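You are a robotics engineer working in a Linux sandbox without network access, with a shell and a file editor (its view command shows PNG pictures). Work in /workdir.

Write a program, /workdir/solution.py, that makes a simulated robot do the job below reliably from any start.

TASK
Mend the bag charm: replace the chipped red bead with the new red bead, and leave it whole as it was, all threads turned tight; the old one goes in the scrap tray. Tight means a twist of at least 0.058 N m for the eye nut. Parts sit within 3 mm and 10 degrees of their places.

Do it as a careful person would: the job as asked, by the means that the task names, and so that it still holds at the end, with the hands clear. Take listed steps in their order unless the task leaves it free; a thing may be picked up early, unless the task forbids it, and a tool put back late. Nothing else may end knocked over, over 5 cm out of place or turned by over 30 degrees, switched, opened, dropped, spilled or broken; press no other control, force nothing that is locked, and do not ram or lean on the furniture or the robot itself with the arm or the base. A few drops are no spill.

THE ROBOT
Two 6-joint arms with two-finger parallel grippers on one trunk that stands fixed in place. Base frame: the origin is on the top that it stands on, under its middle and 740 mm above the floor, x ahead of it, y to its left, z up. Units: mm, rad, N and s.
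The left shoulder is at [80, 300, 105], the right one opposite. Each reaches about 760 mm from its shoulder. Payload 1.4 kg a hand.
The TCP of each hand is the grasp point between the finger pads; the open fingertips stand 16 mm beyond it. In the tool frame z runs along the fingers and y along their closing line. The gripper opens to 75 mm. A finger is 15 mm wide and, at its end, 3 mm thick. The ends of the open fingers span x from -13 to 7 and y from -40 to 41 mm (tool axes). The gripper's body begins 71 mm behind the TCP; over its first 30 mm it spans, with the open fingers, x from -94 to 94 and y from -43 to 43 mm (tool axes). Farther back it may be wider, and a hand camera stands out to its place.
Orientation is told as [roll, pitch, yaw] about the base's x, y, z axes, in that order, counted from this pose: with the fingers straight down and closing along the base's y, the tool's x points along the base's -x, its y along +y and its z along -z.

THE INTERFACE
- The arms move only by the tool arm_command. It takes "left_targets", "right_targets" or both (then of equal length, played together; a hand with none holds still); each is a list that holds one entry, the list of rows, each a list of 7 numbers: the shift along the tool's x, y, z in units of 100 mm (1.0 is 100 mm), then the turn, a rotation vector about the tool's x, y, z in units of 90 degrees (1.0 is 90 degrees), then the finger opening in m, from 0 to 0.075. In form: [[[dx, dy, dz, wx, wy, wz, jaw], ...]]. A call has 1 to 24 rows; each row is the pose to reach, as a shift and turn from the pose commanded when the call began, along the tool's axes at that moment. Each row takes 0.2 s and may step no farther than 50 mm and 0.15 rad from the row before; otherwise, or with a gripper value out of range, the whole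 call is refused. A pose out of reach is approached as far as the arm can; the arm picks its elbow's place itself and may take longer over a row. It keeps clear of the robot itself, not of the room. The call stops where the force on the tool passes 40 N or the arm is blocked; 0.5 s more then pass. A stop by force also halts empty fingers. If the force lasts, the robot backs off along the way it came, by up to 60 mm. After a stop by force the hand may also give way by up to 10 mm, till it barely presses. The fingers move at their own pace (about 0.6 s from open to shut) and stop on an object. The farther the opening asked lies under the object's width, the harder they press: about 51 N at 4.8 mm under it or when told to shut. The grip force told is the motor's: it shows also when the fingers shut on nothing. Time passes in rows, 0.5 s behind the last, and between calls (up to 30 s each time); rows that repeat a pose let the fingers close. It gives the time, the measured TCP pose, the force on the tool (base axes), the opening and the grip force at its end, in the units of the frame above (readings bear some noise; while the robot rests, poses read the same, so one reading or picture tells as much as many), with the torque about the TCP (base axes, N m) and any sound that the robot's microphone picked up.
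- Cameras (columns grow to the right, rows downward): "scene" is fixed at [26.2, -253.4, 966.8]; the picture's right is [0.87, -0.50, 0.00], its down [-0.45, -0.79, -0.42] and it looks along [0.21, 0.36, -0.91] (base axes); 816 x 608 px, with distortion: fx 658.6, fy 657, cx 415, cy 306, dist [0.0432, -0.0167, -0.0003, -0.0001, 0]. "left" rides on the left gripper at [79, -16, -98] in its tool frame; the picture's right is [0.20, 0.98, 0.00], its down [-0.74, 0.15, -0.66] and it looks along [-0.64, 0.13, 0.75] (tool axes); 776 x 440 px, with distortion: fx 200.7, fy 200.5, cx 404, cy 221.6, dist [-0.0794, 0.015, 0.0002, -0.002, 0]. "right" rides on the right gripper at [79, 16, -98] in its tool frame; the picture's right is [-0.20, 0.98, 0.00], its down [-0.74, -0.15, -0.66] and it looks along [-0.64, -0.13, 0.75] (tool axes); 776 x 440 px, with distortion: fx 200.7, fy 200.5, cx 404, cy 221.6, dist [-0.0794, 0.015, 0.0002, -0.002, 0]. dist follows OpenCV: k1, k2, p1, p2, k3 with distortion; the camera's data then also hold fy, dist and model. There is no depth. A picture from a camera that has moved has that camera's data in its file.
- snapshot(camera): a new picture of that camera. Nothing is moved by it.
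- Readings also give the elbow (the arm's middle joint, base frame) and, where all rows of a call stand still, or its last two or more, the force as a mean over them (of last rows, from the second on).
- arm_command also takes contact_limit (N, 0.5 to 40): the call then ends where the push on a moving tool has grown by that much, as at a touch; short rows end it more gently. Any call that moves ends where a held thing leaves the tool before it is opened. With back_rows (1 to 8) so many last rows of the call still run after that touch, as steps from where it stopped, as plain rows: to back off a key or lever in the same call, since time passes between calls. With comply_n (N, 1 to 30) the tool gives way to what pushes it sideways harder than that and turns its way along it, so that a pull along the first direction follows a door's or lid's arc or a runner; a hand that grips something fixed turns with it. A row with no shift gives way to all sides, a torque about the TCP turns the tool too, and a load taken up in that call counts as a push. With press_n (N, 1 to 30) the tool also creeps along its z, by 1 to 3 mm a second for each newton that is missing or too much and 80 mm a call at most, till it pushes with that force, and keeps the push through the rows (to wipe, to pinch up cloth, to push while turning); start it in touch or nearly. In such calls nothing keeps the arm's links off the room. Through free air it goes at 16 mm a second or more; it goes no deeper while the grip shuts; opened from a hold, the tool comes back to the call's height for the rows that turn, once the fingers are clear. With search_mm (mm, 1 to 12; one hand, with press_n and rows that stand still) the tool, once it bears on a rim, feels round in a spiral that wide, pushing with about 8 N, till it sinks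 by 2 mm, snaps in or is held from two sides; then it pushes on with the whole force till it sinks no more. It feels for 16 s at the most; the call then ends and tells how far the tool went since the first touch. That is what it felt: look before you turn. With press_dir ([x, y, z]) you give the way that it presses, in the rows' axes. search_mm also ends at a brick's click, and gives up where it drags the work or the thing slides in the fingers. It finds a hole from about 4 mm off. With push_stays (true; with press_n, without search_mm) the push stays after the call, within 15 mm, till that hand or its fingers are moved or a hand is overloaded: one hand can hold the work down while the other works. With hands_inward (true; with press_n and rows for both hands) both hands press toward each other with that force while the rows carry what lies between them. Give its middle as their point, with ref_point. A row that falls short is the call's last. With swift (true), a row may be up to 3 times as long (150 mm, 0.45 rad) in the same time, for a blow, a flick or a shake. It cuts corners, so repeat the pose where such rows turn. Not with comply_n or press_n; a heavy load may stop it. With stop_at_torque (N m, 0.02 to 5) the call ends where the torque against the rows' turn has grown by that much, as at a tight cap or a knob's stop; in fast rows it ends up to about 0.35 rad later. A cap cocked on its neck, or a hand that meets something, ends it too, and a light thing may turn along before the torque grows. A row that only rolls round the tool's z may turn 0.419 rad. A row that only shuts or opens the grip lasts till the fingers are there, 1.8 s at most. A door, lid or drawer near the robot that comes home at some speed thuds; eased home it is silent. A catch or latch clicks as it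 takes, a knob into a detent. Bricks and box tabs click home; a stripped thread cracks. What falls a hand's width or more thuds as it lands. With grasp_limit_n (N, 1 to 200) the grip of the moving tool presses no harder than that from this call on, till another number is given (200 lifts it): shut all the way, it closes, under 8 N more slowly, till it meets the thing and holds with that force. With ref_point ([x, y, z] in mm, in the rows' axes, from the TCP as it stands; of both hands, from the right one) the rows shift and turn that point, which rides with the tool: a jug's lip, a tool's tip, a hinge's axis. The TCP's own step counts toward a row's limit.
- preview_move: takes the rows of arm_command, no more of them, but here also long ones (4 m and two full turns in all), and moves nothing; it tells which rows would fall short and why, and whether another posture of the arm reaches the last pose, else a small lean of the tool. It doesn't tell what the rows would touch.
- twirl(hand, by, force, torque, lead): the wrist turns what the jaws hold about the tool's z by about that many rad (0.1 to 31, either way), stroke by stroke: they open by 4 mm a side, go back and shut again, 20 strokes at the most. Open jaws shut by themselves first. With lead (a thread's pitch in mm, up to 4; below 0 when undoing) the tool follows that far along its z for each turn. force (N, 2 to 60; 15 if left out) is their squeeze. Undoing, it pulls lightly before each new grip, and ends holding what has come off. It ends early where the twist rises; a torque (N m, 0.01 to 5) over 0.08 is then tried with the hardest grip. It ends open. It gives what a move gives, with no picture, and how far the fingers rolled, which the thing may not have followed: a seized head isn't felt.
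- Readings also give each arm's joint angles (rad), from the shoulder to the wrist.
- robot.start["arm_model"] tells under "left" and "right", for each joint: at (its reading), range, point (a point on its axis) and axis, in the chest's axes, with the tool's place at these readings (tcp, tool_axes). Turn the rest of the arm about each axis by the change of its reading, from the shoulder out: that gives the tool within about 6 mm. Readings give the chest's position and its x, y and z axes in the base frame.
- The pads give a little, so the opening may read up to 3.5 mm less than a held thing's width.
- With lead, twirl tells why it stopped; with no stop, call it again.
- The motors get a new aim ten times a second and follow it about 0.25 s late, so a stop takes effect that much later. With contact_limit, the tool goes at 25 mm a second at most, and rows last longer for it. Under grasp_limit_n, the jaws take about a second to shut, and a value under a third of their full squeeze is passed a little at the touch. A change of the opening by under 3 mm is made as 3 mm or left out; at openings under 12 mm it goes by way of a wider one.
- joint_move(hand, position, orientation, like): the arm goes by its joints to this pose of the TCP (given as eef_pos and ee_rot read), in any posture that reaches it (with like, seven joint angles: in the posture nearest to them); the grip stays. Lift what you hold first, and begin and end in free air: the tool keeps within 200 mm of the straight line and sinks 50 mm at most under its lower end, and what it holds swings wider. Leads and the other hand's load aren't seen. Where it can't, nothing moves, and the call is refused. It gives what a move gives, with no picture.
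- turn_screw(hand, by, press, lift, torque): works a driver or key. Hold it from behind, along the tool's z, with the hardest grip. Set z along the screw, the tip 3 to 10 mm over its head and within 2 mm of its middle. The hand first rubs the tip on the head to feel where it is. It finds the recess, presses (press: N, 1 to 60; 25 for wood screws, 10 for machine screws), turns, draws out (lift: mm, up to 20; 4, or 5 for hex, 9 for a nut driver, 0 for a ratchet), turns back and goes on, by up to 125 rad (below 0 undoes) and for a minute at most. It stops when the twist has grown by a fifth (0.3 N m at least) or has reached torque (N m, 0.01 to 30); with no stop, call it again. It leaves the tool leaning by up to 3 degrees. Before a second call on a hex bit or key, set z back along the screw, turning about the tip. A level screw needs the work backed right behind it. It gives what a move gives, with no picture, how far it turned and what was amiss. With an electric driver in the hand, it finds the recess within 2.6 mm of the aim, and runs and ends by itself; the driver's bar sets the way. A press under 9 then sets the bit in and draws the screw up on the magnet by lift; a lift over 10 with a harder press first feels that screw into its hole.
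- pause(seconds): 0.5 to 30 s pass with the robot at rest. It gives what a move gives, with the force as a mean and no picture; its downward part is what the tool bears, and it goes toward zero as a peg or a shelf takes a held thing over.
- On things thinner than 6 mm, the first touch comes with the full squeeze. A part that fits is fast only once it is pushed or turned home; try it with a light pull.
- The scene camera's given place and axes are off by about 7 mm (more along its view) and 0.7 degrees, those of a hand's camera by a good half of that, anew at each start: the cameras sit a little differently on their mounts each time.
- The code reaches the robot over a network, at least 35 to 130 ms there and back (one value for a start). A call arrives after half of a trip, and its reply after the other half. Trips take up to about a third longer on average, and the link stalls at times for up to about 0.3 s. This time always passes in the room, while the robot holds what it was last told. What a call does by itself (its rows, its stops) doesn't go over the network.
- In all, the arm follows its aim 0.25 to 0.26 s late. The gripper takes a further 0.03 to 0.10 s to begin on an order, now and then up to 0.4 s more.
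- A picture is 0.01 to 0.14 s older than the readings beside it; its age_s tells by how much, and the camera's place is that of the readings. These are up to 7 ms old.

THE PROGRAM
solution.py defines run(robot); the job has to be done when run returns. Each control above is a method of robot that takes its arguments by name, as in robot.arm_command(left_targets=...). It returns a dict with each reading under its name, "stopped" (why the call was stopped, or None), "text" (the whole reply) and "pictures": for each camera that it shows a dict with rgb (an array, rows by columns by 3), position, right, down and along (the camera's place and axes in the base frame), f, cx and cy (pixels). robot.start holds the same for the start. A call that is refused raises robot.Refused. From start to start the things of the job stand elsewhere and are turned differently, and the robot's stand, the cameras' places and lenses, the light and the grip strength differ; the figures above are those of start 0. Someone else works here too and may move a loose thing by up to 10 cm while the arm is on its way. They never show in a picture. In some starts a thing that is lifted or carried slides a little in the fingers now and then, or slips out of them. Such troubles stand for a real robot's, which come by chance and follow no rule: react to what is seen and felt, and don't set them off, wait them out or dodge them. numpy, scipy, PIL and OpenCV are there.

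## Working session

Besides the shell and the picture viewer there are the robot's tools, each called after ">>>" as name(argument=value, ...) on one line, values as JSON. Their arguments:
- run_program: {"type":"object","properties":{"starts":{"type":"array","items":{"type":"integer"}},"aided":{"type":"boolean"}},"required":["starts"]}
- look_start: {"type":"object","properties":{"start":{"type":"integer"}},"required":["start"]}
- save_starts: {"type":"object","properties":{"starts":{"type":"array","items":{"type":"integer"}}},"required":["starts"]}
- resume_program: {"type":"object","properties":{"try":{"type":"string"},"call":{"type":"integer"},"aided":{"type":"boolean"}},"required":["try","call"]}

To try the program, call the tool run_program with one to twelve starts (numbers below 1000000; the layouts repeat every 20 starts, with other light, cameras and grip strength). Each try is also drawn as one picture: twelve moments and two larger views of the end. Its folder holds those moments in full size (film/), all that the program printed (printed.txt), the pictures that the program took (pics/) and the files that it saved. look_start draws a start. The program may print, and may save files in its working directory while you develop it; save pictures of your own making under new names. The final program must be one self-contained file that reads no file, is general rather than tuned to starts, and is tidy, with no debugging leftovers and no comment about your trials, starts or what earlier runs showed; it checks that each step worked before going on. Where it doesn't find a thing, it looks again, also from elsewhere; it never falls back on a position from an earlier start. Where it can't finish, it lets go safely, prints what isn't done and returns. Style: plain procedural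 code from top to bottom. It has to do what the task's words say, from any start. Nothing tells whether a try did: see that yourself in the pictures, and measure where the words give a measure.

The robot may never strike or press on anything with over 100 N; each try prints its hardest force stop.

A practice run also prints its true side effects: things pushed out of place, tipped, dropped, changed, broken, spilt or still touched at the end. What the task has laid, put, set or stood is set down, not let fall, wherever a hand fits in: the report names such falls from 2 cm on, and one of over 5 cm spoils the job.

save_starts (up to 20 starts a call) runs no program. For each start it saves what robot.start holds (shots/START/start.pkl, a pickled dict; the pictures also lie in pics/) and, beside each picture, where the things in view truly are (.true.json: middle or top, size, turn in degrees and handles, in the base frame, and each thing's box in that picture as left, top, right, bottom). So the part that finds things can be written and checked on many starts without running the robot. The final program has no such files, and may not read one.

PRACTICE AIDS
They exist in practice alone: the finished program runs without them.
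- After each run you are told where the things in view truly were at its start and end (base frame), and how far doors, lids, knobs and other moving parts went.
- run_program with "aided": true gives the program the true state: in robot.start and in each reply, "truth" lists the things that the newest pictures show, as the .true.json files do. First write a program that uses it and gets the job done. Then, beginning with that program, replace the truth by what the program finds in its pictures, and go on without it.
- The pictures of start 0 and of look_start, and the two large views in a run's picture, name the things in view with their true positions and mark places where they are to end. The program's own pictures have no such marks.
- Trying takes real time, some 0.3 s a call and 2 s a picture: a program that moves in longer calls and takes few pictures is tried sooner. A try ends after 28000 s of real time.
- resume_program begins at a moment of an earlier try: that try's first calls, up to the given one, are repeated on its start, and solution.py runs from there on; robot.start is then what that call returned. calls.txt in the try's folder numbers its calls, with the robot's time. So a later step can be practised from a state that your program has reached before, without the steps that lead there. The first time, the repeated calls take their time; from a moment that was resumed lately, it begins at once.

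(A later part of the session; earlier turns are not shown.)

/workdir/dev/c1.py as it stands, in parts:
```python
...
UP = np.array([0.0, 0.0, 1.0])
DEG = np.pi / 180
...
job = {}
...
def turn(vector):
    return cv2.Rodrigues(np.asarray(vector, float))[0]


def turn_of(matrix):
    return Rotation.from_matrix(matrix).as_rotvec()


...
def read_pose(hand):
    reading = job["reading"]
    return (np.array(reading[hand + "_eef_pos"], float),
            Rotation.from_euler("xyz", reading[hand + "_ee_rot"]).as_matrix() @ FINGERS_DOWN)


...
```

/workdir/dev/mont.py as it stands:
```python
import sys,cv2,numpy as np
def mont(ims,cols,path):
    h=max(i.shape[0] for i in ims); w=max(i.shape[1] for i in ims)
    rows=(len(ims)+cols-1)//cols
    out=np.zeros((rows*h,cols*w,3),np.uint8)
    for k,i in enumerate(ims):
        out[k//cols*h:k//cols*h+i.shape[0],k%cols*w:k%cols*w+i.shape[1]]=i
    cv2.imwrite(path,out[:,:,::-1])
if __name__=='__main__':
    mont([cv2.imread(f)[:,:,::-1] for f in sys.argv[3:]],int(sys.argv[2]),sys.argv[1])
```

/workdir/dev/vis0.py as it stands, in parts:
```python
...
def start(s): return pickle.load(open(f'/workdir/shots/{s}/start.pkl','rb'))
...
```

```bash
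cd /workdir; ls; ls dev runs; wc -l dev/*.py; cat dev/c1.py
```

```text
dev
pics
runs
shots
solution.py
start0
dev:
c1.py
cal.pkl
devtools.py
e1.py
e2.py
e3.py
e3b.py
kin.py
kin_part.py
lg.py
lib0.py
mont.py
t1.py
t2.py
t3.py
t3b.py
t4.py
t5.py
t6.py
trk.py
vis0.py

runs:
002_start0
003_start0
004_start0
004_start9
005_start3
006_start3
  554 dev/c1.py
   44 dev/devtools.py
   25 dev/e1.py
   41 dev/e2.py
   44 dev/e3.py
   53 dev/e3b.py
   25 dev/kin.py
   19 dev/kin_part.py
   18 dev/lg.py
   33 dev/lib0.py
   10 dev/mont.py
   31 dev/t1.py
   25 dev/t2.py
   41 dev/t3.py
   47 dev/t3b.py
   16 dev/t4.py
   32 dev/t5.py
   34 dev/t6.py
  111 dev/trk.py
   25 dev/vis0.py
 1228 total
import cv2
import numpy as np
from scipy.spatial.transform import Rotation

HANDS = ("left", "right")
JOINTS = [0, 1, 3, 4, 5, 6]
FINGERS_DOWN = np.diag([-1.0, 1.0, -1.0])
UP = np.array([0.0, 0.0, 1.0])
DEG = np.pi / 180

# Spread of the arm's errors: joint zeros, base tilt, base shift, then the play of the moment.
PLAY = np.r_[[0.9] * 3, [0.25 * DEG] * 3]
ERROR_SPREAD = np.r_[1 * DEG, 1.5 * DEG, 1.5 * DEG, [3 * DEG] * 3, [1 * DEG] * 3, [15.0] * 3, PLAY]

job = {}
arms = {}


# ---------------------------------------------------------------- shapes

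def turn(vector):
    return cv2.Rodrigues(np.asarray(vector, float))[0]


def turn_of(matrix):
    return Rotation.from_matrix(matrix).as_rotvec()


def wrap(angle, period=2 * np.pi):
    return (angle + period / 2) % period - period / 2


def unit(vector):
    return vector / (np.linalg.norm(vector, axis=-1, keepdims=True) + 1e-12)


def heading(yaw):
    return np.array([np.cos(yaw), np.sin(yaw), 0.0])


def attitude(yaw, tilt):
    """Tool axes with the fingers leaning from straight down toward the heading yaw."""
    return turn(UP * yaw) @ turn([0, -tilt, 0]) @ FINGERS_DOWN


def lathe(profile, sides=32):
    a = np.arange(sides) * 2 * np.pi / sides
    return np.concatenate([np.c_[r * np.cos(a), r * np.sin(a), np.full(sides, z)] for r, z in profile])


def bead_shape(width, height):
    a = np.linspace(-1, 1, 11) * np.arcsin(height / width)
    return lathe(zip(width / 2 * np.cos(a), width / 2 * np.sin(a)))


def box_shape(length, width, *heights):
    return np.array([[x * length / 2, y * width / 2, z] for x in (-1, 1) for y in (-1, 1) for z in heights])


def finger_shapes(opening, colour=None):
    """Each fingertip and, never matched but hiding what lies behind, the rest of that finger."""
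    tip = [(7, 0, 14.7), (7, 2.1, 14.7), (5.7, 0, 16), (5.7, 1.7, 16), (-4.1, 0, 16), (-4.1, 1.7, 16),
           (8.3, 0.2, 4), (8.3, 3.5, 4), (-17, 0.2, 4), (-17, 3, 4)]
    rest = [(8.5, -0.5, 5), (8.5, 5, 5), (-17, -0.5, 5), (-17, 5, 5),
            (22, -0.5, -60), (22, 36, -60), (-55, -0.5, -40), (-55, 12, -40)]
    return [(np.array([[x, side * (opening / 2 + y), z] for x, y, z in points]), shade)
            for points, shade in ((tip, colour), (rest, None)) for side in (-1, 1)]


HOLDER = ([(box_shape(79.7, 119.8, 0.5, 6.7), "teal")]
          + [(lathe([(3.5, 6.7), (3.5, 7.1)], 16) + [x, y, 0], "steel") for x in (-28, 28) for y in (-48, 48)]
          + [(box_shape(39.5, 39.5, 6.7, 32), None), (box_shape(39.5, 39.5, 32.5), "steel")])
SOCKET = np.array([0.0, 0.0, 25.0])
KEPT_BEADS = [(bead_shape(20.7, 17) + 49.2 * UP, "brown"), (bead_shape(23.5, 19.9) + 68.2 * UP, "teal"),
              (bead_shape(17.7, 9) + 83.1 * UP, "brass")]
RING = lathe([(9 + 1.5 * np.cos(a), 1.5 * np.sin(a)) for a in np.linspace(-1.57, 1.57, 5)])[:, [0, 2, 1]]
# Shapes are given about the point that the fingers take: a bead's middle, the middle of the nut's eye.
PARTS = {
    "chipped bead": dict(width=27, foot=11.3, seat=98.8, shapes=[(bead_shape(26.9, 22.6), "red")]),
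    "new bead": dict(width=27, foot=11.3, seat=98.8, shapes=[(bead_shape(26.9, 22.6), "red")]),
    "spacer": dict(width=18, foot=4.5, seat=115.0, shapes=[(bead_shape(17.7, 9), "brass")]),
    "cream bead": dict(width=21, foot=7.8, seat=127.5, shapes=[(bead_shape(21.1, 15.4), "cream")]),
    "eye nut": dict(width=3, foot=21.7, seat=157.5,
                    shapes=[(lathe([(7.4, -21.7), (7.4, -10)]), "brass"), (RING, "brass")]),
}


# ---------------------------------------------------------------- pictures

def pixels(cam, points):
    """Picture places of points given in the camera's own axes."""
    x, y = points[..., 0] / points[..., 2], points[..., 1] / points[..., 2]
    k1, k2, p1, p2, k3 = cam["dist"]
    r2 = x * x + y * y
    gain = 1 + r2 * (k1 + r2 * (k2 + r2 * k3))
    return np.stack([cam["f"] * (x * gain + 2 * p1 * x * y + p2 * (r2 + 2 * x * x)) + cam["cx"],
                     cam["fy"] * (y * gain + p1 * (r2 + 2 * y * y) + 2 * p2 * x * y) + cam["cy"]], -1)


def sight_line(cam, pixel):
    lens = np.array([[cam["f"], 0, cam["cx"]], [0, cam["fy"], cam["cy"]], [0, 0, 1]])
    flat = cv2.undistortPoints(np.array([[pixel]], float), lens, np.array(cam["dist"], float))[0, 0]
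    return unit(np.r_[flat, 1])


def seen_from(cam, bodies):
    return [((points - cam["p"]) @ cam["R"], colour) for points, colour in bodies]


def placed(bodies, p, R):
    return [(points @ R.T + p, colour) for points, colour in bodies]


def sample(image, places):
    places = places.astype(np.float32)
    return cv2.remap(image, places[..., 0], places[..., 1], cv2.INTER_CUBIC, borderMode=cv2.BORDER_REPLICATE)


def balanced(rgb):
    """The picture with exposure and colour cast levelled on the wooden bench."""
    image = cv2.GaussianBlur(rgb.astype(np.float32), (0, 0), 0.6)
    r, g, b = image[:len(image) // 2:3, ::3].reshape(-1, 3).T
    wood = (g > 70) & (r < 250) & (r > 1.06 * g) & (r < 1.34 * g) & (b > 0.62 * g) & (b < 0.88 * g)
    if wood.sum() < 300:
        return image
    return image * np.float32([190 / np.median(r[wood]), 160 / np.median(g[wood]), 120 / np.median(b[wood])])


def ramp(value, zero, one):
    return np.clip((value - zero) / (one - zero), 0, 1)


def likeness(rgb, colour):
    r, g, b = rgb[..., 0], rgb[..., 1], rgb[..., 2]
    total = r + g + b + 15
    warm, yellow = (r - g) / total, (g - b) / total
    if colour == "teal":
        return ramp(-warm, 0, 0.04)
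    if colour == "red":
        return ramp(warm, 0.13, 0.22) * ramp(yellow, 0.12, 0.07) * ramp(r, 40, 70)
    if colour == "brass":
        return ramp(yellow, 0.11, 0.16) * ramp(warm, 0.26, 0.2)
    if colour == "cream":
        return ramp(warm + yellow, 0.15, 0.115) * ramp(-warm, 0.02, 0) * ramp(total, 170, 240)
    if colour == "steel":
        return ramp(abs(warm + yellow), 0.09, 0.05) * ramp(total, 200, 300)
    if colour == "brown":
        return ramp(warm, 0.08, 0.12) * ramp(r, 150, 120)
    return ramp(np.maximum(r, g), 115, 85) * ramp(abs(warm), 0.12, 0.08)


def outlines(cam, bodies):
    """Points along the free outline of each convex body (camera's axes; later ones hide earlier ones)."""
    flats = [(points[:, :2] / np.maximum(points[:, 2:], 1) * cam["f"]).astype(np.float32) for points, _ in bodies]
    hulls = [cv2.convexHull(flat, returnPoints=False)[:, 0] for flat in flats]
    height, width = cam["image"].shape[:2]
    found = []
    for body, (points, colour) in enumerate(bodies):
        if colour is None or points[:, 2].min() < 20:
            continue
        a, b = hulls[body], np.roll(hulls[body], -1)
        sides = flats[body][b] - flats[body][a]
        run = np.r_[0, np.cumsum(np.linalg.norm(sides, axis=1) + 1e-6)]
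        stations = np.arange(0.5, run[-1], max(1.0, run[-1] / 150))
        side = np.searchsorted(run, stations) - 1
        share = (stations - run[side]) / np.diff(run)[side]
        a, b = a[side], b[side]
        flat = flats[body][a] + share[:, None] * sides[side]
        free = np.linalg.norm(flat, axis=1) < 2 * cam["f"]
        for other in range(body + 1, len(bodies)):
            corners = flats[other][hulls[other]]
            outward = unit((np.roll(corners, -1, 0) - corners)[:, ::-1] * [1, -1])
            free &= (flat @ outward.T - (corners * outward).sum(1)).max(1) > 1.5
        share = (share * points[a, 2] / (share * points[a, 2] + (1 - share) * points[b, 2]))[:, None]
        spots = points[a] + share * (points[b] - points[a])
        places = pixels(cam, spots)
        normals = unit(pixels(cam, spots + 0.01 * (points[b] - points[a])) - places)[:, ::-1] * [1, -1]
        free &= (places > 3).all(1) & (places < [width - 4, height - 4]).all(1)
        if free.any():
            found.append(dict(body=body, colour=colour, a=a[free], b=b[free], share=share[free],
                              places=places[free], normals=normals[free]))
    return found


def nearest_edges(cam, line, reach):
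    """For each outline point: how far along its normal an edge of that colour lies, and how clear it is."""
    steps = np.arange(-reach - 2.5, reach + 2.51, 0.5)
    across = line["places"][:, None] + steps[None, :, None] * line["normals"][:, None]
    along = 0.7 * (line["normals"][:, ::-1] * [1, -1])[:, None]
    colours = (sample(cam["image"], across + along) + sample(cam["image"], across - along)) / 2
    jump = np.linalg.norm(colours[:, 6:-2] - colours[:, 2:-6], axis=2)
    like = likeness(colours, line["colour"])
    own = np.maximum(like[:, :-8], like[:, 1:-7]) * (1 - 0.8 * np.minimum(like[:, 8:], like[:, 7:-1]))
    before, here, after = jump[:, :-2], jump[:, 1:-1], jump[:, 2:]
    score = here / (here + 25) * own[:, 1:-1] * (here >= before) * (here > after)
    score = score * np.exp(-0.3 * (steps[5:-5] / reach) ** 2)
    best = np.arange(len(score)), score.argmax(1)
    bend = np.minimum(before[best] - 2 * here[best] + after[best], -1e-6)
    clear = score[best] > 0.15
    return (steps[5:-5][best[1]] + 0.25 * (before[best] - after[best]) / bend) * clear, score[best] * clear


def fit_outlines(scene, start, reaches):
    """Fit unknowns (each counted in its own spread) so that the outlines of scene(x) lie on picture edges.

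    scene(x) lists (camera, bodies in its axes). Gives x, its covariance and, for each (view, body),
    the numbers of outline points that matched and that were tried.
    """
    x = np.array(start, float)
    eye = np.eye(len(x))
    for reach in reaches:
        views = scene(x)
        lines = [dict(line, view=k) for k, view in enumerate(views) for line in outlines(*view)]
        if not lines:
            return x, eye, {}

        def along_normals(state):
            out = []
            for line in lines:
                cam, bodies = state[line["view"]]
                points = bodies[line["body"]][0]
                spots = points[line["a"]] + line["share"] * (points[line["b"]] - points[line["a"]])
                out.append((pixels(cam, spots) * line["normals"]).sum(1))
            return np.concatenate(out)

        edges = [nearest_edges(views[line["view"]][0], line, reach) for line in lines]
        gap, weight = (np.concatenate(column) for column in zip(*edges))
        now = along_normals(views)
        slope = np.stack([(along_normals(scene(x + 1e-4 * e)) - now) * 1e4 for e in eye], 1)
        step = np.zeros(len(x))
        for scale in np.geomspace(reach, max(0.35, reach / 5), 8):
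            trust = 4 * weight / (1 + ((slope @ step - gap) / scale) ** 2) ** 2
            stiffness = slope.T @ (slope * trust[:, None]) + eye
            step = np.linalg.solve(stiffness, slope.T @ (trust * gap) - x)
        x = x + step
    matched = np.split((weight > 0) & (abs(slope @ step - gap) < 0.8), np.cumsum([len(e[0]) for e in edges])[:-1])
    job["last_fit"] = (views, lines, edges, matched)  #DEV
    return x, np.linalg.inv(stiffness), {(l["view"], l["body"]): (m.sum(), len(m)) for l, m in zip(lines, matched)}


def matched_share(matches, view, bodies):
    counts = np.sum([(0, 1)] + [matches.get((view, body), (0, 0)) for body in bodies], 0)
    return counts[0] / counts[1]


def best_shift(cam, bodies, span):
    """The shift in pixels that lays the outlines best on their colours, and how well (0 to 1)."""
    grid = np.arange(-span, span + 1.0, max(1, span // 20))
    shifts = np.stack(np.meshgrid(grid, grid), -1).reshape(-1, 1, 2)
    total, count = np.zeros(len(shifts)), 1
    maps = cam.setdefault("maps", {})
    for line in outlines(cam, bodies):
        if line["colour"] not in maps:
            maps[line["colour"]] = cv2.GaussianBlur(likeness(cam["image"], line["colour"]), (0, 0), 1.0)
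        like, places, normals = maps[line["colour"]], shifts + line["places"][::2], 2.2 * line["normals"][::2]
        total += (sample(like, places - normals) - sample(like, places + normals)).sum(1)
        count += len(normals)
    return shifts[total.argmax(), 0], total.max() / count


# ---------------------------------------------------------------- arms

def read_pose(hand):
    reading = job["reading"]
    return (np.array(reading[hand + "_eef_pos"], float),
            Rotation.from_euler("xyz", reading[hand + "_ee_rot"]).as_matrix() @ FINGERS_DOWN)


def read_joints(hand):
    return np.array(job["reading"][hand + "_joint angles"])[JOINTS]


def opening(hand):
    return job["reading"][hand + "_gripper_width"]


def set_up_arm(hand):
    model, chest = job["reading"]["arm_model"][hand], np.array(job["reading"]["chest position"])
    picture = job["reading"]["pictures"][hand]
    p, R = read_pose(hand)
    lens_axes = Rotation.from_matrix(np.array([picture[k] for k in ("right", "down", "along")]).T).as_matrix()
    arms[hand] = dict(
        at=np.array(model["at"])[JOINTS], range=np.array(model["range"])[JOINTS],
        points=np.array(model["point"])[JOINTS] + chest, axes=unit(np.array(model["axis"])[JOINTS]),
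        tcp=p, tool=R, lens=R.T @ (picture["position"] - p), lens_axes=R.T @ lens_axes,
        error=np.zeros(18), doubt=np.diag(ERROR_SPREAD ** 2), jaw=75.0, held=None)


def links(hand, q):
    """Joint places and axes, and the tool's pose, at these joint angles."""
    arm = arms[hand]
    R, shift, points, axes = np.eye(3), np.zeros(3), [], []
    for point, axis, angle in zip(arm["points"], arm["axes"], q - arm["at"]):
        points.append(R @ point + shift)
        axes.append(R @ axis)
        R = R @ turn(axis * angle)
        shift = points[-1] - R @ point
    return np.array(points), np.array(axes), R @ arm["tcp"] + shift, R @ arm["tool"]


def posture(hand, p, R, q=None):
    """Joint angles for a read pose, and the room left to the nearest joint limit (below 0: out of reach)."""
    arm = arms[hand]
    if q is None:
        q = np.array([0, 0, 1.7, 1.1, 1.57, 0])
        q[0] = arm["axes"][0, 2] * bearing(hand, p)
    for _ in range(25):
        points, axes, tcp, tool = links(hand, q)
        miss = np.r_[p - tcp, 200 * cv2.Rodrigues(R @ tool.T)[0][:, 0]]
        if np.linalg.norm(miss) < 0.05:
            stretch = q[2] - 15 * DEG
            return q, min(stretch, (q - arm["range"][:, 0]).min(), (arm["range"][:, 1] - q).min())
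        slope = np.c_[np.cross(axes, tcp - points), 200 * axes].T
        step = np.linalg.solve(slope.T @ slope + 25 * np.eye(6), slope.T @ miss)
        q = q + step * min(1, 0.5 / abs(step).max())
    return q, -1.0


def bearing(hand, p):
    x, y = p[:2] - arms[hand]["points"][0, :2]
    return np.arctan2(y, x)


def error_map(hand, q):
    """How the arm's errors shift and turn the tool at these joint angles."""
    points, axes, tcp, _ = links(hand, q)
    points, axes = np.r_[points, [[250, 0, 100]] * 3], np.r_[axes, np.eye(3)]
    return np.c_[np.c_[np.cross(axes, tcp - points), axes].T, np.eye(6)[:, :3], np.eye(6)]


def pose(hand):
    """Where the tool truly is, as far as is known."""
    p, R = read_pose(hand)
    error = error_map(hand, read_joints(hand)) @ arms[hand]["error"]
    return p + error[:3], turn(error[3:]) @ R


def as_read(hand, p, R, q=None):
    """What the readings have to be for a true pose, with the joint angles and their room."""
    read_p, read_R = p, R
    for _ in range(3):
        q, room = posture(hand, read_p, read_R, q)
        error = error_map(hand, q) @ arms[hand]["error"]
        read_p, read_R = p - error[:3], turn(-error[3:]) @ R
    return read_p, read_R, q, room


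def take_reading(reply):
    """Keep the new readings; the further an arm went, the less its last look says about its play."""
    before = {hand: read_pose(hand) for hand in HANDS}
    job["reading"] = reply
    for hand in HANDS:
        p, R = read_pose(hand)
        way = np.linalg.norm(p - before[hand][0]) + 150 * np.linalg.norm(turn_of(R @ before[hand][1].T))
        keep = np.r_[np.ones(12), [np.exp(-way / 40)] * 6]
        arm = arms[hand]
        arm["error"] = arm["error"] * keep
        arm["doubt"] = arm["doubt"] * np.outer(keep, keep) + np.diag((1 - keep ** 2) * ERROR_SPREAD ** 2)


def send(hand, goals, jaw=None, pace=35.0, rest=0, **options):
    """Run the tool through read poses at pace mm a row; gives why the robot stopped, or None."""
    arm = arms[hand]
    if jaw is not None:
        arm["jaw"] = float(jaw)
    way = [read_pose(hand)]
    for p, R in goals:
        p0, R0 = way[-1]
        spin = turn_of(R @ R0.T)
        count = max(1, int(np.ceil(max(np.linalg.norm(p - p0), 280 * np.linalg.norm(spin)) / pace)))
        way += [(p0 + (p - p0) * k / count, turn(spin * k / count) @ R0) for k in range(1, count + 1)]
    way += [way[-1]] * rest
    for first in range(0, len(way) - 1, 24):
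        p0, R0 = way[first]
        rows = [[*(R0.T @ (p - p0) / 100), *(turn_of(R0.T @ R) / (np.pi / 2)), arm["jaw"] / 1000]
                for p, R in way[first + 1:first + 25]]
        reply = job["robot"].arm_command(**{hand + "_targets": [np.array(rows).tolist()]}, **options)
        take_reading(reply)
        dev_call(hand, reply)  #DEV
        if reply["stopped"]:
            return reply["stopped"]
    return None


def move(hand, goals, **options):
    """Run the tool through true poses."""
    q, reads = read_joints(hand), []
    for p, R in goals:
        read_p, read_R, q, _ = as_read(hand, p, R, q)
        reads.append((read_p, read_R))
    return send(hand, reads, **options)


def set_jaw(hand, width, **options):
    return send(hand, [read_pose(hand)], jaw=width, **options)


def settle(hand, p, R, within=0.6, tries=6):
    """Work off the joints' friction until the tool stands at a true pose."""
    for _ in range(tries):
        now_p, now_R = pose(hand)
        if np.linalg.norm(now_p - p) < within and np.linalg.norm(turn_of(R @ now_R.T)) < 0.8 * DEG:
            return True
        move(hand, [(p, R)], pace=15)
    return False


# ---------------------------------------------------------------- looking

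def picture(hand):
    cam = dict(job["robot"].snapshot(camera=hand)["pictures"][hand])
    dev_picture(hand, cam)  #DEV
    cam["image"] = balanced(cam["rgb"])
    return mounted(cam, hand, *pose(hand))


def mounted(cam, hand, p, R):
    return dict(cam, p=p + R @ arms[hand]["lens"], R=R @ arms[hand]["lens_axes"])


def own_fingers(hand, colour=None):
    """The hand's fingers in the axes of its own camera."""
    arm = arms[hand]
    return seen_from(dict(p=arm["lens"], R=arm["lens_axes"]), finger_shapes(opening(hand), colour))


def fit_lens_to_fingers(hand, cam):
    """Find from the two fingertips how the camera sits on its mount."""
    fingers = own_fingers(hand, "dark")
    rows, gaps = [], []
    for tip, rest in ((fingers[0], fingers[2]), (fingers[1], fingers[3])):
        shift, _ = best_shift(cam, [tip, rest], 18)
        point = tip[0][0]
        rows.append(np.stack([pixels(cam, point + e) - pixels(cam, point) for e in np.eye(3)], 1))
        gaps.append(shift)
    start = np.linalg.lstsq(np.vstack(rows), np.concatenate(gaps), rcond=None)[0]

    def scene(x):
        return [(cam, placed(fingers, 4 * x[:3], turn(UP * x[3] * 0.3 * DEG)))]

    x, _, matches = fit_outlines(scene, np.r_[start / 4, 0], [3, 2, 1.5, 1.5])
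    dev_fit("fingers", 4 * x[:3], matches)  #DEV
    if min(matched_share(matches, 0, [0]), matched_share(matches, 0, [1])) < 0.6 or abs(x[:3]).max() > 3.5:
        return False
    arm = arms[hand]
    arm["lens_axes"] = arm["lens_axes"] @ turn(-UP * x[3] * 0.3 * DEG)
    arm["lens"] = arm["lens"] - arm["lens_axes"] @ (4 * x[:3])
    return True


def on_plane(cam, height, xs, ys):
    """The picture as seen from above on a level plane, with the mask of what it covers."""
    x, y = np.meshgrid(xs, ys, indexing="ij")
    points = (np.stack([x, y, np.full(x.shape, float(height))], -1) - cam["p"]) @ cam["R"]
    ahead = points[..., 2] > 0.45 * np.linalg.norm(points, axis=-1)
    places = pixels(cam, np.where(ahead[..., None], points, UP))
    inside = ahead & (places > 0).all(-1) & (places < np.array(cam["image"].shape[1::-1]) - 1).all(-1)
    return sample(cam["image"], places), inside


def rectangle_mask(length, width, yaw, cell, size):
    g = (np.arange(size) - size // 2) * cell
    x, y = np.meshgrid(g, g, indexing="ij")
    u, v = x * np.cos(yaw) + y * np.sin(yaw), y * np.cos(yaw) - x * np.sin(yaw)
    return ((abs(u) <= length / 2) & (abs(v) <= width / 2)).astype(np.float32)


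def best_rectangle(like, xs, ys, length, width, rim):
    """Middle, yaw and score of the rectangle that the map fills best, with a clear rim round it."""
    cell = xs[1] - xs[0]
    size = int((np.hypot(length, width) + 3 * rim) / cell) | 1
    best = None, 0.0, -np.inf
    for yaw in np.arange(-90, 90, 4) * DEG:
        inner = rectangle_mask(length, width, yaw, cell, size)
        outer = rectangle_mask(length + 2 * rim, width + 2 * rim, yaw, cell, size) - inner
        score = cv2.filter2D(like, -1, inner / inner.sum() - outer / outer.sum(), borderType=cv2.BORDER_CONSTANT)
        i, j = np.unravel_index(score.argmax(), score.shape)
        if score[i, j] > best[2]:
            best = np.array([xs[i], ys[j], 0.0]), yaw, score[i, j]
    return best


def spot_holder(cam):
    xs, ys = np.arange(60, 520, 3.0), np.arange(-400, 400, 3.0)
    image, inside = on_plane(cam, 5, xs, ys)
    return best_rectangle(np.float32(likeness(image, "teal") * inside), xs, ys, 80, 120, 15)


def bar_pose(lean=None):
    """Origin and axes of the frame in which heights along the bar are told."""
    lean = job["lean"] if lean is None else lean
    R = turn([lean[0], lean[1], 0])
    return job["holder"] + SOCKET - R @ SOCKET + lean[2] * UP, R


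def on_bar(height):
    p, R = bar_pose()
    return p + R[:, 2] * height


def charm_bodies(lean=None):
    threaded = [(points + PARTS[name]["seat"] * UP, colour)
                for name in job["threaded"] for points, colour in PARTS[name]["shapes"]]
    return placed(HOLDER, job["holder"], turn(UP * job["holder_yaw"])) + placed(KEPT_BEADS + threaded, *bar_pose(lean))


def hand_bodies(hand, p, R):
    """What the hand hides: the part in it and its fingers."""
    held = arms[hand]["held"]
    bodies = placed(PARTS[held["name"]]["shapes"], held["p"], held["R"]) if held else []
    return placed([(points, None) for points, _ in bodies] + finger_shapes(opening(hand)), p, R)


def look(hand, lift=0.3):
    """Take a picture and, where it shows the holder, learn the arm's errors and the bar's lean from it."""
    arm = arms[hand]
    cam = picture(hand)
    cam["fixed"] = False
    p, R = read_pose(hand)
    effect = error_map(hand, read_joints(hand))
    doubt = arm["doubt"] + np.diag(np.r_[np.zeros(12), (0.4 * PLAY) ** 2])
    spread = np.linalg.cholesky(effect @ doubt @ effect.T)
    known = effect @ arm["error"]
    hidden = seen_from(cam, hand_bodies(hand, *pose(hand)))
    lean_spread = np.array([0.8 * DEG, 0.8 * DEG, lift])

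    def camera(x):
        error = known + spread @ x[:6]
        return mounted(cam, hand, p + error[:3], turn(error[3:]) @ R)

    def scene(x):
        return [(cam, seen_from(camera(x), charm_bodies(x[6:] * lean_spread)) + hidden)]

    def plate_place(x):
        return pixels(cam, scene(x)[0][1][0][0].mean(0))

    x = np.r_[np.zeros(6), job["lean"][:2] / lean_spread[:2], 0]
    if scene(x)[0][1][0][0][:, 2].min() < 20:
        return cam
    slope = np.stack([plate_place(x + 0.01 * e) - plate_place(x) for e in np.eye(9)], 1) / 0.01
    span = int(np.clip(3 * np.linalg.norm(slope), 5, 60))
    if span > 8:
        bodies = [(points, colour if colour in ("teal", "red") else None) for points, colour in scene(x)[0][1]]
        x += np.linalg.pinv(slope) @ best_shift(cam, bodies, span)[0]
    x, cover, matches = fit_outlines(scene, x, [8, 5, 3, 2, 1.5, 1.5] if span > 8 else [4, 2.5, 1.5, 1.5])
    dev_fit("look " + hand, np.r_[x[:6], x[6:8] * 0.8, x[8] * lift], matches)  #DEV
    details = matched_share(matches, 0, range(1, len(HOLDER) + len(KEPT_BEADS)))
    if matches.get((0, 0), (0, 0))[0] < 40 or matched_share(matches, 0, [0]) < 0.6 or details < 0.35:
        return cam
    gain = doubt @ effect.T @ np.linalg.inv(spread).T
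    arm["error"] = arm["error"] + gain @ x[:6]
    arm["doubt"] = doubt - gain @ (np.eye(6) - cover[:6, :6]) @ gain.T
    job["lean"] = x[6:] * lean_spread
    return dict(camera(x), fixed=True)
```

```bash
cd /workdir; cat dev/devtools.py dev/e3b.py dev/lg.py; head -c 5000 runs/006_start3/printed.txt; head -30 runs/006_start3/calls.txt | cut -c1-250
```

```text
# ---------------------------------------------------------------- DEV
import pickle, time
np.set_printoptions(precision=2, suppress=True, linewidth=220)
DEVLOG = []
DEV = dict(n=0, verbose=1, save=1, fits=0)
def say(*a):
    print('[%6.1f c%d]' % (job['reading'].get('t', 0), DEV['n']), *a)
def show(hand, tag=''):
    r = job['reading']; p, R = pose(hand)
    yaw = np.degrees(np.arctan2(R[1, 1], R[0, 1])) - 90
    say(tag, hand[0], 'p', (p - job.get('holder', 0)).round(1), 'yaw %.1f tilt %.1f' % (yaw, np.degrees(np.arcsin(-R[2, 0]))), 'F', r[hand + '_ft_force'], 'T', r[hand + '_torque'], 'w', r[hand + '_gripper_width'], r[hand + '_gripper_force'], r['stopped'] or '')
def dev_call(hand, reply):
    DEV['n'] += 1
    extra = [l for l in reply['text'].split('\n') if not l.startswith(('t:', 'left', 'right', 'chest'))]
    if extra: say('TEXT', extra)
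    if DEV['verbose'] > 1: show(hand, '  .')
def dev_picture(hand, cam):
    DEV['n'] += 1
    import copy
    DEVLOG.append(dict(n=DEV['n'], hand=hand, cam={k: v for k, v in cam.items() if k != 'rgb'}, png=cv2.imencode('.png', cam['rgb'])[1],
        job=copy.deepcopy({k: v for k, v in job.items() if k not in ('robot', 'last_fit', 'reading', 'views')}), arms=copy.deepcopy(arms),
        reading={k: v for k, v in job['reading'].items() if k not in ('pictures', 'text')}))
def overlay(k=4, pad=14):
    views, lines, edges, matched = job['last_fit']; out = []
    for v, (cam, _) in enumerate(views):
        L = [(l, e, m) for l, e, m in zip(lines, edges, matched) if l['view'] == v]
        if not L: continue
        pts = np.concatenate([l['places'] for l, _, _ in L]); lo = np.maximum(pts.min(0).astype(int) - pad, 0); hi = pts.max(0).astype(int) + pad
        kk = min(8, 520 / (hi - lo).max())
        im = cv2.resize(np.ascontiguousarray(cam['rgb'][lo[1]:hi[1], lo[0]:hi[0]]), None, fx=kk, fy=kk, interpolation=cv2.INTER_CUBIC)
        for l, e, m in L:
            for u, w, g in zip(l['places'], e[1], m):
                cv2.circle(im, tuple(np.round((u - lo + 0.5) * kk - 0.5).astype(int)), 1, (0, 255, 0) if g else (0, 0, 255) if w == 0 else (255, 0, 255), -1)
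        o = np.zeros((520, max(im.shape[1], 200), 3), np.uint8); o[:im.shape[0], :im.shape[1]] = im[:520][::-1, ::-1]; out.append(o)
    return np.hstack(out)
def dev_fit(tag, x, matches):
    if DEV['verbose']: say('FIT', tag, np.array(x), ' '.join('%d.%d:%d/%d' % (*k, *v) for k, v in matches.items()) if not tag.startswith('look') else '%s %.2f' % (tuple(int(v) for v in matches.get((0, 0), (0, 0))), matched_share(matches, 0, range(1, 10))))
    if DEV['save'] and matches:
        DEV['fits'] += 1
        cv2.imwrite('fit_%04d_%03d_%s.jpg' % (DEV['n'], DEV['fits'], tag.replace(' ', '_')), overlay()[:, :, ::-1])
def dump():
    pickle.dump(DEVLOG, open('log.pkl', 'wb'))
def watch_pose(hand, dist=165, off=45*DEG, tilt=30*DEG, height=180):
    tip=job['holder']+144*UP
    b=bearing(hand,tip); side=1 if hand=='left' else -1
    R=attitude(b+side*(off-12*DEG),tilt)
    lens=job['holder']-dist*heading(b)+height*UP
    return lens-R@arms[hand]['lens'],R
def begin(robot):
    job.update(robot=robot,reading=robot.start,lean=np.zeros(3),threaded=['chipped bead','spacer','cream bead','eye nut'])
    for h in HANDS: set_up_arm(h)
    for h,s in zip(HANDS,(1,-1)):
        p,R=pose(h)
        move(h,[(p+[-40,0,40],attitude(0,8*DEG)),(np.array([270,s*230,190.]),attitude(-s*55*DEG,10*DEG))],rest=1)
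        cam=picture(h); say('lens',fit_lens_to_fingers(h,cam))
        if 'holder' not in job:
            c,yaw,sc=spot_holder(mounted(cam,h,*pose(h))); say('holder',c,np.degrees(yaw),sc)
            job['holder'],job['holder_yaw']=c,yaw
        look(h)
def grip_pose(point,R,G): return point-R@G,R
def see_nut(cam,hand,z,yaw):
    def scene(x):
        p,R=bar_pose()
        return [(cam,seen_from(cam,placed(PARTS['eye nut']['shapes'],on_bar(z+x[0])+[x[2]*.4,x[3]*.4,0],R@turn(UP*(yaw+x[1]*.3)))+hand_bodies(hand,*pose(hand))))]
    x,cov,m=fit_outlines(scene,np.zeros(4),[4,2.5,1.5,1.5]); dev_fit('nut',[z+x[0],np.degrees(yaw+x[1]*.3),x[2]*.4,x[3]*.4],m)
    return z+x[0],yaw+x[1]*.3
def run(robot):
  try:
    begin(robot)
    h='left'; C=job['holder']; b=bearing(h,C); T=20*DEG; G=np.array([1,0,12.5])
    move('right',[watch_pose('right')]); look('right'); show('right')
    yaw=job['holder_yaw']-90*DEG
    move(h,[(pose(h)[0]*[1,1,0]+[0,0,215],attitude(b,25*DEG)),grip_pose(C+195*UP,attitude(b,25*DEG),G)],jaw=35); look(h)
    move(h,[grip_pose(C+180*UP,attitude(yaw,T),G)]); look(h)
    z=157.5; ring=yaw
    job['threaded'].pop()
    move(h,[grip_pose(on_bar(z),attitude(yaw,T),G)],pace=10)
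    for k in range(40):
        cam=look(h); z,_=see_nut(cam,h,z,ring)
        if k%2==0 or z>161: picture('right')
        settle(h,*grip_pose(on_bar(z),attitude(yaw,T),G),within=0.8,tries=4)
        set_jaw(h,0,grasp_limit_n=20); show(h,'shut %d'%k)
        move(h,[grip_pose(on_bar(z+0.3*a/90),attitude(yaw+a*DEG,T),G) for a in range(15,91,15)],pace=40); show(h,'turned')
        ring+=90*DEG
        if z>160:
            p,R=pose(h); move(h,[(p+4*UP,R)],pace=4); show(h,'lift'); look(h,lift=3); picture('right')
            if job['lean'][2]<1 and pose(h)[0][2]>p[2]+2.5:
                say('FREE'); break
            move(h,[(p,R)],pace=4); job['lean'][2]=0
        set_jaw(h,33)
        move(h,[grip_pose(on_bar(z),attitude(yaw+a*DEG,T),G) for a in (60,30,0)])
    p,R=pose(h); move(h,[(p+8*UP,R)],pace=8); look(h,lift=3); picture('right')
    move(h,[(p+25*UP,R)],pace=8); look(h,lift=3); picture('right')
  finally:
    dump()
import pickle,cv2,numpy as np,sys,copy
from mont import mont
exec(open('/workdir/dev/c1.py').read()); exec(open('/workdir/dev/devtools.py').read())
def loadlog(run): return pickle.load(open(f'/workdir/runs/{run}/log.pkl','rb'))
def restore(e):
    job.clear(); job.update(copy.deepcopy(e['job'])); job['reading']=e['reading']; arms.clear(); arms.update(copy.deepcopy(e['arms']))
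    cam=dict(e['cam']); cam['rgb']=cv2.imdecode(e['png'],1); cam['image']=balanced(cam['rgb'])
    return mounted(cam,e['hand'],*pose(e['hand']))
def cropat(cam,P,half=(45,55),k=4):
    u=pixels(cam,(P-cam['p'])@cam['R'])
    im=cv2.getRectSubPix(cam['rgb'],(2*half[0],2*half[1]),(float(u[0]),float(u[1])))
    return cv2.resize(np.ascontiguousarray(im[::-1,::-1]),None,fx=k,fy=k,interpolation=cv2.INTER_CUBIC)
def strip(run,ns,path,z=150,half=(40,50),k=4,cols=5,hand=None):
    ims=[]
    for e in loadlog(run):
        if (ns is None or e['n'] in ns) and (hand is None or e['hand']==hand) and 'holder' in e['job']:
            cam=restore(e); im=cropat(cam,job['holder']+z*UP if np.isscalar(z) else z(e),half,k); cv2.putText(im,'%d%s'%(e['n'],e['hand'][0]),(3,18),0,.6,(0,255,0),2); ims.append(im)
    mont(ims,cols,path)
[   2.8 c2] FIT fingers [ 0.52 -0.74  7.46] 0.0:25/25 0.1:35/35
[   2.8 c2] lens True
[   2.8 c2] holder [261. 104.   0.] 2.0 0.7127684
[   2.8 c3] FIT look left [-0.02  0.21  0.17 -0.28 -0.34 -0.43  0.11  0.02  0.02] (125, 128) 0.88
[   6.2 c5] FIT fingers [-3.01 -0.71 -4.33] 0.0:38/40 0.1:30/30
[   6.2 c5] lens True
[   6.2 c6] FIT look right [ 0.55  0.37  0.24  0.31 -0.48 -0.37  0.02 -0.06 -0.02] (86, 89) 0.91
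[   8.6 c8] FIT look right [-1.04 -0.52 -0.67  0.2   0.89  0.81  0.17 -0.16  0.01] (128, 129) 0.90
[   8.6 c8]  r p [  20.4 -110.9  130.1] yaw 31.7 tilt 28.7 F [-2.9, -5.5, -3.0] T [-0.02, 0.06, 0.06] w 75.0 0.0 
[  10.9 c10] FIT look left [ 1.41 -0.32 -1.43  0.93  0.02 -0.25  0.15  0.03 -0.03] (128, 129) 0.84
[  13.0 c12] FIT look left [ 1.01 -0.09 -0.4   0.26 -0.82  0.15  0.04 -0.17 -0.08] (126, 127) 0.86
[  15.4 c14] FIT look left [ 0.96 -0.14 -0.24  0.54 -0.64  0.56 -0.05 -0.22 -0.01] (137, 139) 0.85
[  15.4 c14] FIT nut [157.57 -84.13  -0.11  -0.12] 0.0:59/67 0.1:22/63
[  21.2 c20] shut 0 l p [ -2.8   3.  168.4] yaw -88.5 tilt 19.7 F [-0.5, 0.9, 2.6] T [0.03, -0.05, 0.06] w 3.4 22.1 
[  22.8 c21] turned l p [ -2.8   2.  168.7] yaw -57.7 tilt 19.9 F [2.3, 0.3, 2.6] T [0.01, -0.03, -0.04] w 3.4 22.2 
[  24.6 c24] FIT look left [ 0.02 -0.38 -0.3   0.05  0.12 -0.3   0.03  0.04  0.04] (132, 135) 0.83
[  24.6 c24] FIT nut [157.54 -33.85  -0.03  -0.13] 0.0:50/64 0.1:17/66
[  32.9 c29] shut 1 l p [ -2.2  -1.8 169.6] yaw -89.4 tilt 20.8 F [-0.5, 1.3, 1.0] T [0.0, -0.12, 0.05] w 3.0 22.9 
[  34.9 c30] turned l p [  0.4  -2.6 170.2] yaw -48.4 tilt 20.7 F [2.2, 1.0, 1.5] T [0.01, -0.02, -0.04] w 3.0 22.2 
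[  36.7 c33] FIT look left [ 0.14  0.34 -0.45 -0.03  0.54 -0.52 -0.24 -0.12 -0.14] (131, 133) 0.87
[  36.7 c33] FIT nut [157.67 130.26   0.13  -0.07] 0.0:56/67 0.1:40/68
[  45.8 c39] shut 2 l p [ -2.8  -2.1 170.1] yaw -89.3 tilt 20.8 F [-0.8, 0.9, 0.6] T [0.08, -0.04, -0.02] w 3.0 22.1 
[  47.6 c40] turned l p [ -0.6  -1.7 170.4] yaw -51.1 tilt 20.8 F [3.5, -2.5, 2.7] T [0.07, -0.02, 0.02] w 3.0 21.9 
[  49.4 c43] FIT look left [ 0.07 -0.17 -0.12  0.09  0.1  -0.03 -0.06  0.13 -0.07] (129, 131) 0.88
[  49.4 c43] FIT nut [157.56 152.51  -0.04  -0.02] 0.0:55/66 0.1:14/68
[  58.0 c48] shut 3 l p [ -0.9  -0.6 169.2] yaw -88.9 tilt 20.8 F [0.6, 1.3, 2.2] T [-0.03, -0.08, -0.01] w 3.0 22.1 
[  60.0 c49] turned l p [ -0.3  -1.4 169.5] yaw -46.0 tilt 20.7 F [1.2, -0.5, 1.1] T [0.06, -0.04, -0.09] w 3.2 22.1 
[  61.8 c52] FIT look left [ 0.13  0.05 -0.63 -0.1   0.35  0.01 -0.2  -0.06 -0.12] (133, 136) 0.82
[  61.8 c52] FIT nut [157.54 271.03   0.11  -0.11] 0.0:50/54 0.1:6/83
[  70.7 c58] shut 4 l p [ -3.6  -3.  169.5] yaw -89.7 tilt 20.9 F [0.2, 1.9, 0.7] T [-0.17, -0.14, 0.03] w 3.2 22.2 
[  72.7 c59] turned l p [ -0.3  -2.4 169.6] yaw -51.3 tilt 20.9 F [2.2, -0.3, 1.5] T [-0.03, -0.05, -0.1] w 3.2 22.1 
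[  74.5 c62] FIT look left [ 0.12 -0.02 -0.01  0.29 -0.15  0.04  0.01  0.05 -0.07] (133, 136) 0.84
[  74.5 c62] FIT nut [157.39 328.4    0.18  -0.02] 0.0:55/66 0.1:19/67
[  83.3 c67] shut 5 l p [ -0.1  -1.8 169. ] yaw -89.0 tilt 20.8 F [0.1, 2.1, 2.0] T [-0.07, -0.02, -0.01] w 3.2 22.8 
[  85.2 c68] turned l p [  0.9  -2.8 169.3] yaw -51.3 tilt 20.8 F [1.0, -0.8, 1.3] T [0.03, 0.02, -0.01] w 3.2 22.6 
[  87.0 c71] FIT look left [-0.08  0.07 -0.14 -0.    0.29 -0.06 -0.06  0.09 -0.11] (124, 125) 0.84
[  87.0 c71] FIT nut [157.52 486.97   0.13  -0.04] 0.0:57/69 0.1:41/69
[  95.8 c77] shut 6 l p [ -2.3  -2.  170. ] yaw -89.7 tilt 20.8 F [1.7, 1.5, 2.7] T [-0.09, -0.04, 0.01] w 3.0 22.6 
[  97.8 c78] turned l p [ -0.5  -2.  170.1] yaw -51.2 tilt 20.9 F [1.5, -0.6, 2.0] T [0.02, -0.02, -0.08] w 3.0 22.6 
[  99.6 c81] FIT look left [ 0.07  0.08 -0.16 -0.04  0.06 -0.31 -0.09 -0.07 -0.11] (129, 130) 0.85
[  99.6 c81] FIT nut [157.57 514.73   0.2    0.02] 0.0:53/66 0.1:17/69
[ 108.2 c86] shut 7 l p [ -1.6  -1.2 169.6] yaw -89.0 tilt 20.9 F [0.4, 0.6, 2.7] T [0.02, 0.02, 0.03] w 3.2 21.4 
[ 110.0 c87] turned l p [ -0.4  -1.9 169.5] yaw -51.9 tilt 20.8 F [1.3, 0.1, 0.8] T [0.06, -0.01, -0.09] w 3.2 21.9 
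[ 112.0 c90] FIT look left [ 0.15  0.26 -0.14  0.31  0.14  0.08 -0.05 -0.1  -0.1 ] (131, 131) 0.85
[ 112.0 c90] FIT nut [157.65 666.79   0.16   0.07] 0.0:57/67 0.1:41/68
[ 120.7 c96] shut 8 l p [ -3.6  -3.  170.1] yaw -89.4 tilt 20.9 F [0.4, 1.7, -0.4] T [-0.03, -0.13, 0.03] w 3.0 21.6 
[ 122.7 c97] turned l p [ -0.1  -2.2 170.1] yaw -52.9 tilt 20.8 F [4.5, -3.4, 3.2] T [0.09, -0.09, -0.01] w 3.0 22.6 
[ 124.5 c100] FIT look left [ 0.2   0.09  0.24  0.01  0.32 -0.17 -0.08  0.03 -0.13] (133, 135) 0.83
[ 124.5 c100] FIT nut [157.65 696.27   0.11   0.01] 0.0:54/64 0.1:17/69
[ 132.8 c105] shut 9 l p [ -1.4  -1.9 169.8] yaw -89.1 tilt 21.0 F [-0.7, 1.4, 1.4] T [0.08, -0.02, -0.01] w 3.0 22.1 
[ 134.6 c106] turned l p [  0.5  -2.  170.1] yaw -49.8 tilt 20.7 F [1.5, 0.1, 1.9] T [0.01, -0.01, -0.08] w 3.0 22.2 
[ 136.4 c109] FIT look left [ 0.12 -0.08 -0.11  0.    0.4  -0.09 -0.18  0.03 -0.04] (130, 131) 0.86
[ 136.4 c109] FIT nut [1 2.8 s arm_command
2 2.9 s snapshot
3 3.2 s snapshot
4 6.2 s arm_command
5 6.3 s snapshot
6 6.4 s snapshot
7 8.6 s arm_command
8 8.7 s snapshot
9 10.9 s arm_command
10 11.0 s snapshot
11 13.0 s arm_command
12 13.1 s snapshot
13 15.4 s arm_command
14 15.5 s snapshot
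15 15.8 s snapshot
16 16.6 s arm_command
17 17.4 s arm_command
18 18.2 s arm_command
19 19.0 s arm_command
20 21.2 s arm_command
21 22.8 s arm_command
22 23.8 s arm_command
23 24.6 s arm_command
24 24.7 s snapshot
25 27.6 s arm_command
26 28.4 s arm_command
27 29.2 s arm_command
28 30.0 s arm_command
29 32.9 s arm_command
30 34.9 s arm_command
```

```bash
cd /workdir/dev; cat > e4.py <<'EOF'
def run(robot):
    import base64
    print(robot.start['text'])
    job.update(robot=robot, reading=robot.start)
    p,R=read_pose('left')
    G=np.array([1,0,12.5]); c=p+R@G
    rows=[]
    for a in np.arange(7.5,91,7.5):
        R1=turn(UP*a*DEG)@R; p1=c-R1@G
        rows.append([*(R.T@(p1-p)/100),*(turn_of(R.T@R1)/(np.pi/2)),0.0])
    rows=np.array(rows).tolist()
    print(robot.preview_move(left_targets=[rows])['text'])
    r=robot.arm_command(left_targets=[rows])
    print(r['text']); print(r.keys())
    try:
        print(open('/workdir/dev/mont.py').read()[:40])
    except Exception as e: print('read',e)
EOF
cat c1.py devtools.py e4.py > ../solution.py
```

```text
(no output)
```

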